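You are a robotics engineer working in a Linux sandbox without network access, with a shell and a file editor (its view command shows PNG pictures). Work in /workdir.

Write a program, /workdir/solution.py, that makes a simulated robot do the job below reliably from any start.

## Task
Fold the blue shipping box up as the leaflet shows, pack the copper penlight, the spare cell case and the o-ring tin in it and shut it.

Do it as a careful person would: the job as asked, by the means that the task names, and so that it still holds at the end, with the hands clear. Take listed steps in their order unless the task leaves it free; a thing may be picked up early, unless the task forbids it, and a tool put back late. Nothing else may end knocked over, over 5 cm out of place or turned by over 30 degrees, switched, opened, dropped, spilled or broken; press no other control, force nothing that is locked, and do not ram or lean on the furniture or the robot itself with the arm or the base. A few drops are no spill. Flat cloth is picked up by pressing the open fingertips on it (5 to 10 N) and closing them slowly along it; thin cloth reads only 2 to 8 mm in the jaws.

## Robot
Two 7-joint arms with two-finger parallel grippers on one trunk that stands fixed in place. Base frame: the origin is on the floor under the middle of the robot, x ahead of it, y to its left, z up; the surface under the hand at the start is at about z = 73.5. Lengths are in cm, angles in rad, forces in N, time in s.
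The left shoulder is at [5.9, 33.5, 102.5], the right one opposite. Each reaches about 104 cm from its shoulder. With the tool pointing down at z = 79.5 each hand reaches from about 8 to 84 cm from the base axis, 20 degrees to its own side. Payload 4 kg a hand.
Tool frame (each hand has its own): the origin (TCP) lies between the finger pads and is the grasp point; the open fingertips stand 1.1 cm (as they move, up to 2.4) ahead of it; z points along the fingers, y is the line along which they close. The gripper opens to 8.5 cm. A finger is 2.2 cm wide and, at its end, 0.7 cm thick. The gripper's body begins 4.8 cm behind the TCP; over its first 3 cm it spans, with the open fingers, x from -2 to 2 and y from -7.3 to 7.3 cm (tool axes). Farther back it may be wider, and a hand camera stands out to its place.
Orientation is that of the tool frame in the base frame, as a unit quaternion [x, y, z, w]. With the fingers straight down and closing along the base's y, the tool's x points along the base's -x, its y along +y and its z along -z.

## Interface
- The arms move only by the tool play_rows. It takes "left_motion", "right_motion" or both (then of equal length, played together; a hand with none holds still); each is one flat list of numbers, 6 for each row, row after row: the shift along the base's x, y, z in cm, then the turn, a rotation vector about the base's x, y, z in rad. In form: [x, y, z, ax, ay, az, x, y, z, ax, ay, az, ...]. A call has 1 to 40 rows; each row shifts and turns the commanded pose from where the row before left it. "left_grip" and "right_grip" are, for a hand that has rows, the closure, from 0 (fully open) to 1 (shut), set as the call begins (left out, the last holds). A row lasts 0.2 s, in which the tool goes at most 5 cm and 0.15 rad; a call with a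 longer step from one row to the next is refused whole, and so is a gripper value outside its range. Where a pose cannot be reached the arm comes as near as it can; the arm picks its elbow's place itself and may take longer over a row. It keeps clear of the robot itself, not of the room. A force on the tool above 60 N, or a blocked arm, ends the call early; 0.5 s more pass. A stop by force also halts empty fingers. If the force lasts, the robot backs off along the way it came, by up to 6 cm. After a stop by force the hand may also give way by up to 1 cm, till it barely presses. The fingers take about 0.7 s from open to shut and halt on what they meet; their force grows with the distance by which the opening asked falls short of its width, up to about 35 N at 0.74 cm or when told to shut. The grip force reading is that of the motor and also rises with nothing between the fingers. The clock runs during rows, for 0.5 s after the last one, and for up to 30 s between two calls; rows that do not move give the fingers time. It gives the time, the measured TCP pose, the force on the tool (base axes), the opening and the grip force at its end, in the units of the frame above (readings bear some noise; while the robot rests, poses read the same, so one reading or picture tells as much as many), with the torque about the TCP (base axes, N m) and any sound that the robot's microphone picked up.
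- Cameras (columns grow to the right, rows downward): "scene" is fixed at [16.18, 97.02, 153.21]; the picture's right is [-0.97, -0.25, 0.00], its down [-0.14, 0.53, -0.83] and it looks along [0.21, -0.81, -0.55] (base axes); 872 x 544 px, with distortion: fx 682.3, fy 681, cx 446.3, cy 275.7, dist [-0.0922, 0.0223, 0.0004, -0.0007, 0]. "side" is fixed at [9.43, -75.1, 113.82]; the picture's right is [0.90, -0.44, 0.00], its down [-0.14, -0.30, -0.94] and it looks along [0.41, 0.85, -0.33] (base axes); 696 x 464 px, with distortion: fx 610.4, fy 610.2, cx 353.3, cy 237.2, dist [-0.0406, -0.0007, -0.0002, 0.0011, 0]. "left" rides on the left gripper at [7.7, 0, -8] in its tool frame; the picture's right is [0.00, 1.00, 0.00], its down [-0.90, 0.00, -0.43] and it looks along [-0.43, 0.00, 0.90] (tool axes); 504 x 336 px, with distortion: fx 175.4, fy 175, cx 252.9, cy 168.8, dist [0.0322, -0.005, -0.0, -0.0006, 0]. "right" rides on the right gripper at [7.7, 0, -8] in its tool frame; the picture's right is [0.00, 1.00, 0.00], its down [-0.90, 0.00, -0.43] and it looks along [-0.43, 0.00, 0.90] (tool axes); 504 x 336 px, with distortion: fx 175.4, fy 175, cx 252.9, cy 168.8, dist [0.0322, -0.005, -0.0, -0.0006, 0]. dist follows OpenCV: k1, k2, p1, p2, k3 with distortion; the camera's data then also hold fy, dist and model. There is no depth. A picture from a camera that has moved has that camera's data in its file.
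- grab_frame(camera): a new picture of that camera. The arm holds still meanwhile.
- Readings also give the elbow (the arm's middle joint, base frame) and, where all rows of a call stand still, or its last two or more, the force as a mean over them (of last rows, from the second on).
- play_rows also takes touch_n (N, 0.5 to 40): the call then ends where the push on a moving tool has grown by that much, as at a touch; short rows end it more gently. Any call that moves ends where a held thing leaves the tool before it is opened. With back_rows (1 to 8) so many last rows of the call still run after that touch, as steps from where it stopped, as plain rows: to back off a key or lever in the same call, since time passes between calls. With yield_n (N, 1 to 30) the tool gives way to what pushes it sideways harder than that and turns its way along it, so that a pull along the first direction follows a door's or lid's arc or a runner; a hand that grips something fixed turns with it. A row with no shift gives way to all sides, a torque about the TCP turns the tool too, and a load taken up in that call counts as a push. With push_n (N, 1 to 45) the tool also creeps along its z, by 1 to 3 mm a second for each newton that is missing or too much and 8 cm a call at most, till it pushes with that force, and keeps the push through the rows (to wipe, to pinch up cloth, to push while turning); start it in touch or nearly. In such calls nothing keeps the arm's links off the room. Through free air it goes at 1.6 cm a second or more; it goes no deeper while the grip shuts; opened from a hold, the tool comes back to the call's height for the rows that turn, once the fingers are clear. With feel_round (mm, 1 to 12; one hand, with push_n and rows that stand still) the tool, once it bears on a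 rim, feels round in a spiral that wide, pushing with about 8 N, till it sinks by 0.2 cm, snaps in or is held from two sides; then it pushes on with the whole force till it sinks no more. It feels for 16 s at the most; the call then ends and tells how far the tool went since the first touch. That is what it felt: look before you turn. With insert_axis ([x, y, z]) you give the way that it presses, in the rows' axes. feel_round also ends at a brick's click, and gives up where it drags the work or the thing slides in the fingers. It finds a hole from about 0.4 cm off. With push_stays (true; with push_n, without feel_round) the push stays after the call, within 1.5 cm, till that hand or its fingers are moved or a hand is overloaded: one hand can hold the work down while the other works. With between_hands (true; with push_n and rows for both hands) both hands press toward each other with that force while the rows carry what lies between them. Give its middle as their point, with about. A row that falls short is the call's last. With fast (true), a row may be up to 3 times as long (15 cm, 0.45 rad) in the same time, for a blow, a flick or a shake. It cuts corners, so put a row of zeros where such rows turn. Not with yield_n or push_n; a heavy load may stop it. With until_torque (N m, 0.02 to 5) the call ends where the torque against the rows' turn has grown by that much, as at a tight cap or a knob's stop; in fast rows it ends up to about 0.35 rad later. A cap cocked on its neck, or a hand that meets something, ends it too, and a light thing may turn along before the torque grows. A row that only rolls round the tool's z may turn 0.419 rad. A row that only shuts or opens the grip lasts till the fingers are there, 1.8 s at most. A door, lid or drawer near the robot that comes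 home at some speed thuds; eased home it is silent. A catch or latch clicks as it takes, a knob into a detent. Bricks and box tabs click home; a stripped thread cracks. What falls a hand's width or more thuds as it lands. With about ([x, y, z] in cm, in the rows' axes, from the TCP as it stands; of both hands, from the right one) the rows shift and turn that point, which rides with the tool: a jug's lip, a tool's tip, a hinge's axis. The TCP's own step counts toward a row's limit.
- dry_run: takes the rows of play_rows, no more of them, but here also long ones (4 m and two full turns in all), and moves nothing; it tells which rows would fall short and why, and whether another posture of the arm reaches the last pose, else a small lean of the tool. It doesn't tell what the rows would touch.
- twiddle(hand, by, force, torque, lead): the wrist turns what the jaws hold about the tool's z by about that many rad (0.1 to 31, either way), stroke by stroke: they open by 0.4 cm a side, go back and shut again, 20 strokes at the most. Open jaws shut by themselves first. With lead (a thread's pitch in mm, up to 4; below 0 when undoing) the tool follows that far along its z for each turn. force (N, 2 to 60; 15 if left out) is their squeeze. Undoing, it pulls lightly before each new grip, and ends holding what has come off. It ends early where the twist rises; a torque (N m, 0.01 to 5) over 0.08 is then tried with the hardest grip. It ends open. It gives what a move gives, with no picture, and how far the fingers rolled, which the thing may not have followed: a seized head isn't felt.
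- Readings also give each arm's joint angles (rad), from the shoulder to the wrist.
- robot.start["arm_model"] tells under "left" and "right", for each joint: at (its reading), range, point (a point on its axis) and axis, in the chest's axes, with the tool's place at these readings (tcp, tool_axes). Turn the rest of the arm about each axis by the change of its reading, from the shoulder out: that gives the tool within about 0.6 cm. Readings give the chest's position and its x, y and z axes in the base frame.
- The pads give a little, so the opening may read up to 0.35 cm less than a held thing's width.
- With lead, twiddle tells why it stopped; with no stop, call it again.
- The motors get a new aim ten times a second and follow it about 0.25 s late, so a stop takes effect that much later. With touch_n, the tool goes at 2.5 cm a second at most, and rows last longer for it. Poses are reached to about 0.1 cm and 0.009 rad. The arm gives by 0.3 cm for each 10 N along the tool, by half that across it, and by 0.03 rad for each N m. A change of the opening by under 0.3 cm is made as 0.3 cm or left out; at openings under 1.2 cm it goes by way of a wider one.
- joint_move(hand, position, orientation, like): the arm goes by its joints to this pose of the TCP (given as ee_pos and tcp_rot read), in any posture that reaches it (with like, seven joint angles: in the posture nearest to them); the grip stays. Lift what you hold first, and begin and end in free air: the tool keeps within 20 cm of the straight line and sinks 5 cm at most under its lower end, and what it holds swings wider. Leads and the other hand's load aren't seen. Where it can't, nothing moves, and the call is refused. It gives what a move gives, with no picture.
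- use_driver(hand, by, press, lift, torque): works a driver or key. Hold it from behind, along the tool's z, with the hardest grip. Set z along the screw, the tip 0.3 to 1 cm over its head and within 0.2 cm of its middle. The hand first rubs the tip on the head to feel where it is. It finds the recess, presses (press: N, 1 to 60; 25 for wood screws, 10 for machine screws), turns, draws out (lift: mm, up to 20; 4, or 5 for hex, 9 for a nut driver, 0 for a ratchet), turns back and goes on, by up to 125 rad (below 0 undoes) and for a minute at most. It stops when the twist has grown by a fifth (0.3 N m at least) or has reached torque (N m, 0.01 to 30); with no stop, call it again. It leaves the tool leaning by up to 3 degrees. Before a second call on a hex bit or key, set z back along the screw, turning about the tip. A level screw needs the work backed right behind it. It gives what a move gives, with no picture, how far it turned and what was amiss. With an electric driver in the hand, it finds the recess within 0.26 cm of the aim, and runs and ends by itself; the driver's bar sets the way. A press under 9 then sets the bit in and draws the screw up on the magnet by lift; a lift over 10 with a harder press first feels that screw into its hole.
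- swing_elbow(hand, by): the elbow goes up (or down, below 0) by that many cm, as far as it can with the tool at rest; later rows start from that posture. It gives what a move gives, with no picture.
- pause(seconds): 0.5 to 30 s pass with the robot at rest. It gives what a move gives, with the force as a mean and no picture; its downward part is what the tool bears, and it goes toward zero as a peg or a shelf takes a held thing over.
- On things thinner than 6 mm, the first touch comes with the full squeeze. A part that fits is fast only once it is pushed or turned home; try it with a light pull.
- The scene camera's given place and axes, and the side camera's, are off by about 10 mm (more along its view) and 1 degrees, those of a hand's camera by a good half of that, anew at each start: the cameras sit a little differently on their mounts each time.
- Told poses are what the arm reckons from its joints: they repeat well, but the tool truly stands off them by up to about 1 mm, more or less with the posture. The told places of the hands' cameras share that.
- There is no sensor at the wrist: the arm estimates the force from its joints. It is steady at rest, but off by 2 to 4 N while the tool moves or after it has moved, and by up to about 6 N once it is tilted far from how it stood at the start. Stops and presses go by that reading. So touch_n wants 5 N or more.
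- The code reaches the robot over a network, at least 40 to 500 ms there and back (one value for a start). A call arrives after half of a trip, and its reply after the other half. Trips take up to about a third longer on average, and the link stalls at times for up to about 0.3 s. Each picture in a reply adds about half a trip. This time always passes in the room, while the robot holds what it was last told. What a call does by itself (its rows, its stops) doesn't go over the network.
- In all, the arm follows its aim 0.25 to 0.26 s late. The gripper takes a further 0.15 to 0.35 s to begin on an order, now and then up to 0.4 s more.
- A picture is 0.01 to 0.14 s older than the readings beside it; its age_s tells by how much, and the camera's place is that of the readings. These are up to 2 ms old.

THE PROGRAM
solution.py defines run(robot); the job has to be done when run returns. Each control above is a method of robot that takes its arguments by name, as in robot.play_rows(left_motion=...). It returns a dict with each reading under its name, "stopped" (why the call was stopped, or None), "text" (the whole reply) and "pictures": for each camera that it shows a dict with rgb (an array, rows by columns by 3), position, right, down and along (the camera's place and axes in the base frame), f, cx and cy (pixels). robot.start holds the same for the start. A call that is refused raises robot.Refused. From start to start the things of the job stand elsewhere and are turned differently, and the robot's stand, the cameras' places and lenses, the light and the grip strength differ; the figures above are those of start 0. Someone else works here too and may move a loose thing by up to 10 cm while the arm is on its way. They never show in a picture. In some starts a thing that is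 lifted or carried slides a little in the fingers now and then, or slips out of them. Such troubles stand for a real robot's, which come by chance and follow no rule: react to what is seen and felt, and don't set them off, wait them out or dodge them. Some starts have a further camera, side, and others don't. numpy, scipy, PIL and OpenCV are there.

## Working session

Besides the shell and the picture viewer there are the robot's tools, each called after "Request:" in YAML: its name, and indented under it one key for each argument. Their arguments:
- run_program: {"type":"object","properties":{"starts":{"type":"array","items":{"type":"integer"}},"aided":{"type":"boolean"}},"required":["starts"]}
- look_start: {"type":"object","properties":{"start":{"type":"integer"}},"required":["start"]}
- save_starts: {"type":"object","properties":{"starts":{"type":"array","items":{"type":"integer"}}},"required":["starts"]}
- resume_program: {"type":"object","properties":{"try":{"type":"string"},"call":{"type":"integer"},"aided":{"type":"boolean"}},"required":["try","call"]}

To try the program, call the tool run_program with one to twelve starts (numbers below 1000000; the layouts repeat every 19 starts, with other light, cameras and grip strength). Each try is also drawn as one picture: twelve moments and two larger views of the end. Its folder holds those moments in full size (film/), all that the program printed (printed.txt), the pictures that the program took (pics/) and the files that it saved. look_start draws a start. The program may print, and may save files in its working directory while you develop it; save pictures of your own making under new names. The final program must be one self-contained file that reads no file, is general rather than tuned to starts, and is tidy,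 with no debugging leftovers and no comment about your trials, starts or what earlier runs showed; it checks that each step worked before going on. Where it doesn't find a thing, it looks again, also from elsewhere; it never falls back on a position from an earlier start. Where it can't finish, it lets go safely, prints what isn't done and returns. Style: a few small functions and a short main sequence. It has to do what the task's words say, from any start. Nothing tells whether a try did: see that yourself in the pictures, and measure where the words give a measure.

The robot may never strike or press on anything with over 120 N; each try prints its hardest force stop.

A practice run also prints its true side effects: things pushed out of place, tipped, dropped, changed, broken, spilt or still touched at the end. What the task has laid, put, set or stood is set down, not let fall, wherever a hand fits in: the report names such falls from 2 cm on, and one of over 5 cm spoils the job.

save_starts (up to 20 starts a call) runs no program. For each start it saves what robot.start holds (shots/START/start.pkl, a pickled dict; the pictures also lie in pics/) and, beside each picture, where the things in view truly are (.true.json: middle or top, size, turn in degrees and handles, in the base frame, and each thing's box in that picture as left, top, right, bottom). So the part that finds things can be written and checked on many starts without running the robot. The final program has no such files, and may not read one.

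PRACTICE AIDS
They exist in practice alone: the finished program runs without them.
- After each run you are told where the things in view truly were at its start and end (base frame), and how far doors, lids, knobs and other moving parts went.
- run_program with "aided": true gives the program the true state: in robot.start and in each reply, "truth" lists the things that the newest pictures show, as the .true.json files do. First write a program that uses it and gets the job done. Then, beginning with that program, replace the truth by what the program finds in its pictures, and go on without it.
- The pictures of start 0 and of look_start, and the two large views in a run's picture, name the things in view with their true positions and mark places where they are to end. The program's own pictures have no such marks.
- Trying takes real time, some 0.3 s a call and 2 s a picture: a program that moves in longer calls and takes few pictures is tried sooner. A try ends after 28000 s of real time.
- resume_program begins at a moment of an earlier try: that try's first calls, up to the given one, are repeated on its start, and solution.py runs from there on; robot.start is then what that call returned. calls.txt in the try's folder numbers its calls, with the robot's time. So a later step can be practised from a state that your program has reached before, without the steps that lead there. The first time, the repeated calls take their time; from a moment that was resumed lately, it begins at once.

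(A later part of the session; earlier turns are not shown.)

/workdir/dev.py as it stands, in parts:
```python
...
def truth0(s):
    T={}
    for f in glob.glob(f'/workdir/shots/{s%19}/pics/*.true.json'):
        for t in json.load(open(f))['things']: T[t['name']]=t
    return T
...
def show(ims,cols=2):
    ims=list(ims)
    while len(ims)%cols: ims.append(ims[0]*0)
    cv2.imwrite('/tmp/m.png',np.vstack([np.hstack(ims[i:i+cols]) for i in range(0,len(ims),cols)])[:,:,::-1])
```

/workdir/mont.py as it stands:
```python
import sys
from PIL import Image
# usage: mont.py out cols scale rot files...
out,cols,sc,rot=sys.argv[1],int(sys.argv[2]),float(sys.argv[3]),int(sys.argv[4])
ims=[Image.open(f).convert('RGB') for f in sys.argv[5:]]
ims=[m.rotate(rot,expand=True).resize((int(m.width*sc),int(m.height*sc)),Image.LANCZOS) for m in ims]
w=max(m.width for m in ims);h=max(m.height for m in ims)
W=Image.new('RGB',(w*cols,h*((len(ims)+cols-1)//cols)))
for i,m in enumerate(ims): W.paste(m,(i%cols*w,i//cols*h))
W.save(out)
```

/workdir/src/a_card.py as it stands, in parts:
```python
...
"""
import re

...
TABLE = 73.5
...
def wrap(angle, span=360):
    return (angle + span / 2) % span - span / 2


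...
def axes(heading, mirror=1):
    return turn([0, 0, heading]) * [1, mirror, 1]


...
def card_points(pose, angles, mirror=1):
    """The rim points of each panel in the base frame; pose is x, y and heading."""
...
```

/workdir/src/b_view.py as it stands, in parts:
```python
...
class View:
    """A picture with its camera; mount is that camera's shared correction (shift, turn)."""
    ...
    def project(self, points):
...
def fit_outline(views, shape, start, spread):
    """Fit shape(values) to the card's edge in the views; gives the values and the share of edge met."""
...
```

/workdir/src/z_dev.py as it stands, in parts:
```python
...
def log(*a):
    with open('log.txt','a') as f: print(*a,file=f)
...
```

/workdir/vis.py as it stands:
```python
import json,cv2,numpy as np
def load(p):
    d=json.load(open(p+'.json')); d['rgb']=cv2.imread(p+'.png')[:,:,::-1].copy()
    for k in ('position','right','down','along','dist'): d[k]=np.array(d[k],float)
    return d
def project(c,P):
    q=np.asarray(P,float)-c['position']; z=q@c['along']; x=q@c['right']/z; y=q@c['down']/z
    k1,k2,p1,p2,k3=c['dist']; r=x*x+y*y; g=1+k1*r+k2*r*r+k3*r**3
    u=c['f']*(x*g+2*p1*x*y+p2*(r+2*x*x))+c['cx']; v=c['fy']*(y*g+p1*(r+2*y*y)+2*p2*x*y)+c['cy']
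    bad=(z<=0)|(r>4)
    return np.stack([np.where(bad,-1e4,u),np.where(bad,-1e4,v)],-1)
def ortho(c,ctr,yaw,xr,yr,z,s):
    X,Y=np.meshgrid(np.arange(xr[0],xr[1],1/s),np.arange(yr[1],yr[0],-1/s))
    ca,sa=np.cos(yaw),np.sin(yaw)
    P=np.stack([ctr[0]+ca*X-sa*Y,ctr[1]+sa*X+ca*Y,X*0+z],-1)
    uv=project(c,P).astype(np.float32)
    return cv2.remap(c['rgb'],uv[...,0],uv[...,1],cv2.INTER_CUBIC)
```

```bash
cd /workdir && cat runs/034_start22/log.txt; python3 mont.py /tmp/m.png 3 .8 0 runs/034_start22/pics/00[1-9]_left.png runs/034_start22/pics/00[1-9]_right.png runs/034_start22/pics/01*_right.png
```

```text
[1] 2s run b:17.02,5.98,28.96 F -0,0,1 w8.5 J -0.15,0.32,-0.87,1.63,0.25,1.31,2.38 | box -6.8,-0.7 77
[2] 17s run f:-17.07,6.00,29.01 F 0,-0,0 w8.5 J -0.35,0.26,-0.89,1.70,0.20,1.29,2.56 | 
[3] 0s run look l | 
[4] 0s run look r | 
[5] 25s run b:14.03,0.03,14.71 F -1,-0,1 w0.0 f:-13.97,0.00,14.61 F -1,0,-0 w0.0 | 
[6] 0s run look l | 
[7] 0s run look r | 
[8] 29s run b:14.05,-7.99,27.77 F -1,1,-0 w0.0 f:-13.96,-7.98,27.75 F -1,0,1 w0.0 | 
[9] 0s run look l | 
[10] 0s run look r | 
```

View /tmp/m.png

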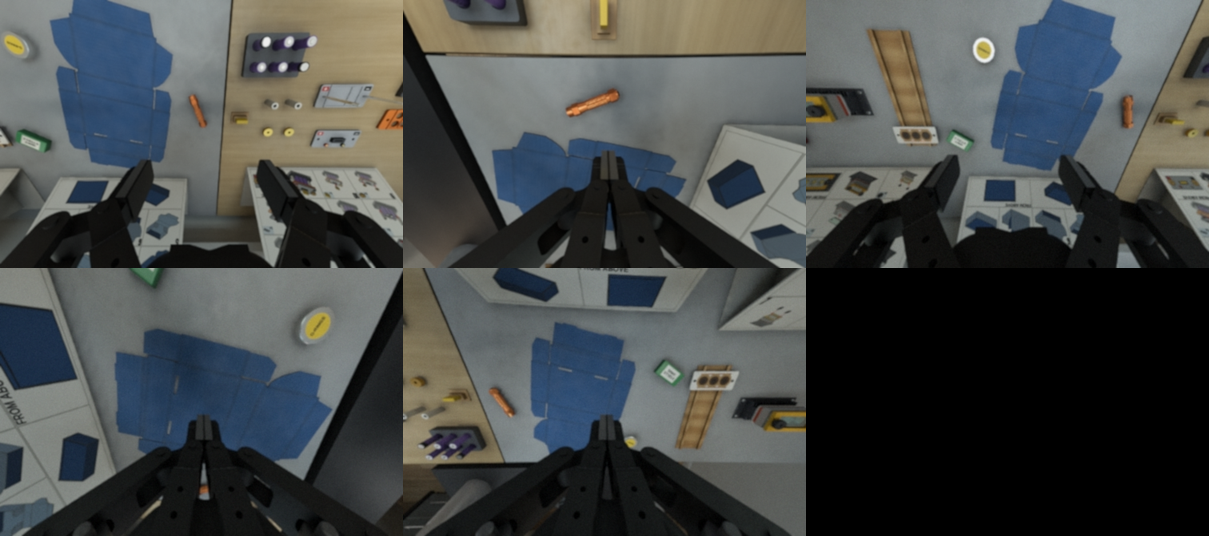

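```bash
cd /workdir && cat > src/d_find.py <<'EOF'


# ---------------------------------------------------------------- finding things

CELL = 0.25
GRID = np.stack(np.meshgrid(np.arange(5, 90, CELL), np.arange(-60, 60, CELL), indexing='ij'), -1)
MIDDLE = 4.85

Thing = namedtuple('Thing', 'name length width height hues saturation patch slot')
THINGS = (Thing('copper penlight', 9.4, 2.0, 2.0, (5, 27), 0.5, (9.4, 2.0, 1.0), (3.25, 2.0)),
          Thing('spare cell case', 7.2, 4.0, 1.9, (105, 170), 0.28, (7.5, 4.4, 1.0), (-1.1, 3.4)),
          Thing('o-ring tin', 4.9, 4.9, 1.8, (42, 66), 0.35, (3.7, 3.7, 1.8), (-0.2, -4.9)))


def from_above(view, image, height=0):
    """An image of the view as it lies on the grid, on a level plane at some height."""
    pixels = view.project(np.dstack([GRID, np.full(GRID.shape[:2], TABLE + height)]))
    return cv2.remap(image.astype(np.float32), pixels.astype(np.float32), None, cv2.INTER_LINEAR)


def vote(views, test, height=0):
    """For each grid cell, the share of the views of it in which it passes a test."""
    total = sum(from_above(view, np.dstack([test(view) & view.known, view.known]), height) for view in views)
    return total[..., 0] / np.maximum(total[..., 1], 1)


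def footprint(bodies):
    mask = np.zeros(GRID.shape[:2], np.uint8)
    for points in bodies:
        cells = ((points[:, :2] - GRID[0, 0]) / CELL)[:, ::-1].round().astype(np.int32)
        cv2.fillConvexPoly(mask, cv2.convexHull(cells), 1)
    return mask > 0


def clearance(free):
    return cv2.distanceTransform(free.astype(np.uint8), cv2.DIST_L2, 5) * CELL


def thing_points(thing, place):
    corners = np.array([[1, 1], [1, -1], [-1, -1], [-1, 1]]) * [thing.length / 2, thing.width / 2]
    return corners @ axes(place[2])[:2, :2].T + place[:2]


def plain(view):
    """Pixels of the bare grey table."""
    rgb = cv2.GaussianBlur(view.rgb, (0, 0), 1.2) + 5
    slope = np.hypot(*np.gradient(np.log(rgb.mean(2))))
    return (np.ptp(rgb, axis=2) < 0.14 * rgb.max(2)) & (slope < 0.025)


def find_thing(views, thing, floor=0):
    """The thing's x, y and bearing from the patch of its colour that is nearest to it in size."""
    def coloured(view):
        hue, saturation, value = cv2.split(cv2.cvtColor(cv2.GaussianBlur(view.rgb, (0, 0), 0.7), cv2.COLOR_RGB2HSV))
        return (hue > thing.hues[0]) & (hue < thing.hues[1]) & (saturation > thing.saturation) & (value > 30)

    patches = (vote(views, coloured, floor + thing.patch[2]) > 0.4).astype(np.uint8)
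    patches = cv2.morphologyEx(patches, cv2.MORPH_CLOSE, np.ones((4, 4)), anchor=(1, 1))
    warm = vote(views, lambda view: view.rgb[..., 0] > 1.2 * view.rgb[..., 2])
    found = []
    for contour in cv2.findContours(patches, cv2.RETR_EXTERNAL, cv2.CHAIN_APPROX_NONE)[0]:
        points = GRID[contour[:, 0, 1], contour[:, 0, 0]].astype(np.float32)
        centre, size, bearing = cv2.minAreaRect(points)
        misfit = np.abs(np.sort(size)[::-1] + CELL - thing.patch[:2]).sum() / sum(thing.patch[:2])
        if misfit < 0.25:
            ring = np.abs(clearance(~footprint([points])) - 2) < 0.7
            found.append((misfit + warm[ring].mean() / 2, *centre, bearing + 90 * (size[0] < size[1])))
    return np.array(min(found)[1:]) if found and min(found)[0] < 0.35 else None


def search_card(views, angles, mirror):
    """The card's rough pose, wherever it lies on the table."""
    seen = vote(views, lambda view: view.blue) - vote(views, lambda view: ~view.blue)
    centre, found = np.array(GRID.shape[:2]) // 2, []
    for heading in range(0, 360, 4):
        card = footprint(card_points([*GRID[tuple(centre)], heading], angles, mirror))
        pattern = 2.0 * card - (clearance(~card) < 1.5)
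        score = cv2.filter2D(seen[::2, ::2], -1, pattern[::2, ::2], borderType=cv2.BORDER_CONSTANT)
        found.append((score.max(), *GRID[::2, ::2].reshape(-1, 2)[score.argmax()], heading))
    return np.array(max(found)[1:])


def free_table(views, bodies):
    """The stretch of bare table on which the bodies lie, with their own places counted as bare."""
    bare = (vote(views, plain) > 0.9) | (clearance(~footprint(bodies)) < 1.8)
    bare = clearance(clearance(ndimage.binary_fill_holes(bare)) < 4) < 4
    labels = ndimage.label(bare)[0]
    return labels == np.median(labels[footprint(bodies[:1])])
EOF
sed -i 's/^import re$/import re\nfrom collections import namedtuple/' src/a_card.py
cat > t3.py <<'EOF'
from dev import *
ims=[]
for d in sys.argv[1:]:
    s=int(d.split('start')[1]); T=truth0(s); b=T['blue shipping box']; pose=np.array([*b['centre'][:2],b['yaw']+90])
    mounts={'left':np.zeros(6),'right':np.zeros(6)}
    V=[View(load(f[:-4]),mounts[f.split('_')[-1][:-4]]) for f in [f for f in sorted(glob.glob(f'{d}/pics/*.png')) if '000_' not in f][:6]]
    t=time.time(); p0=search_card(V,{},1); t1=time.time()
    def shape(v):
        mounts['left'][:]=v[3:9]; mounts['right'][:]=v[9:]; return card_points(v[:3],{})
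    v,q=fit_outline(V,shape,np.r_[p0,np.zeros(12)],np.r_[10,10,30,[1,1,1,1,1,1]*2]); B=shape(v)
    line=f'{s} {wrap(p0-pose)} {wrap(v[:3]-pose)} q{q:.2f}'
    for th in THINGS:
        p=find_thing(V,th); tt=T[th.name]
        line+=f' | {None if p is None else wrap(p-[*tt["centre"][:2],tt["yaw"]+90],180)}'
        if p is not None: B.append(thing_points(th,p))
    free=free_table(V,B); print(line,round(t1-t,1),round(time.time()-t1,1))
    tot=sum(from_above(w,np.dstack([w.rgb*w.known[...,None],w.known])) for w in V); im=tot[...,:3]/np.maximum(tot[...,3:],1)
    im[vote(V,plain)<=.9]*=[1.3,.8,.8]
    im=np.clip(im,0,255).astype(np.uint8)
    cv2.drawContours(im,cv2.findContours(free.astype(np.uint8),cv2.RETR_LIST,cv2.CHAIN_APPROX_NONE)[0],-1,(0,255,0),1)
    ims.append(im[::-1,::-1])
show(ims,3)
EOF
python3 t3.py runs/033_start{0,1,2,6,8,10,15} runs/034*
```

```text
0 [ 0.4 -0.1 -1. ] [ 0.02 -0.21  0.09] q0.99 | [-0.23 -0.37 -1.03] | [-0.37 -0.37  0.2 ] | [ -0.33  -0.58 -18.  ] 0.7 0.8
1 [0. 0. 0.] [-0.03 -0.04 -0.09] q1.00 | [-0.33 -0.33  0.53] | [-0.37 -0.37  2.71] | [-0.22 -0.45 -4.  ] 0.6 0.8
2 [ 0.   0.3 -2. ] [-0.03 -0.03  0.18] q0.99 | [-0.23 -0.03  1.35] | None | [-0.17 -0.42 14.  ] 0.6 0.8
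6 [ 0.2 -0.2  1. ] [ 0.04 -0.01  0.24] q1.00 | [-0.32 -0.04  1.01] | [-1.07  0.76 26.69] | [-0.2 -0.4 16. ] 0.6 0.8
8 [ 0.  -0.2 -1. ] [ 0.08 -0.12  0.05] q0.99 | [-0.01 -0.17 -1.25] | [-0.15  0.94 26.47] | [ -0.33  -0.33 -67.  ] 0.6 0.8
10 [-0.1  0.  -1. ] [ 0.06 -0.08 -0.2 ] q0.99 | [-0.02 -0.18  1.51] | [-0.29 -0.35 -0.6 ] | [ -0.22  -0.35 -85.  ] 0.6 0.8
15 [-0.5  0.   0. ] [0.01 0.2  0.07] q1.00 | [-0.2  -0.16 -0.29] | [-0.21 -0.21 -1.37] | [-0.05 -0.2  59.  ] 0.6 0.8
22 [ 0.3 -0.2  1. ] [-0.04 -0.03 -0.41] q0.99 | [-0.15 -0.27  0.04] | [-0.7  -0.61  1.53] | [-0.38 -0.15 24.  ] 0.6 0.8
24 [ 0.2 -0.2  1. ] [ 0.12 -0.1  -0.18] q0.99 | [-0.08 -0.29  0.42] | None | [-0.14 -0.31 59.  ] 0.6 0.8
```

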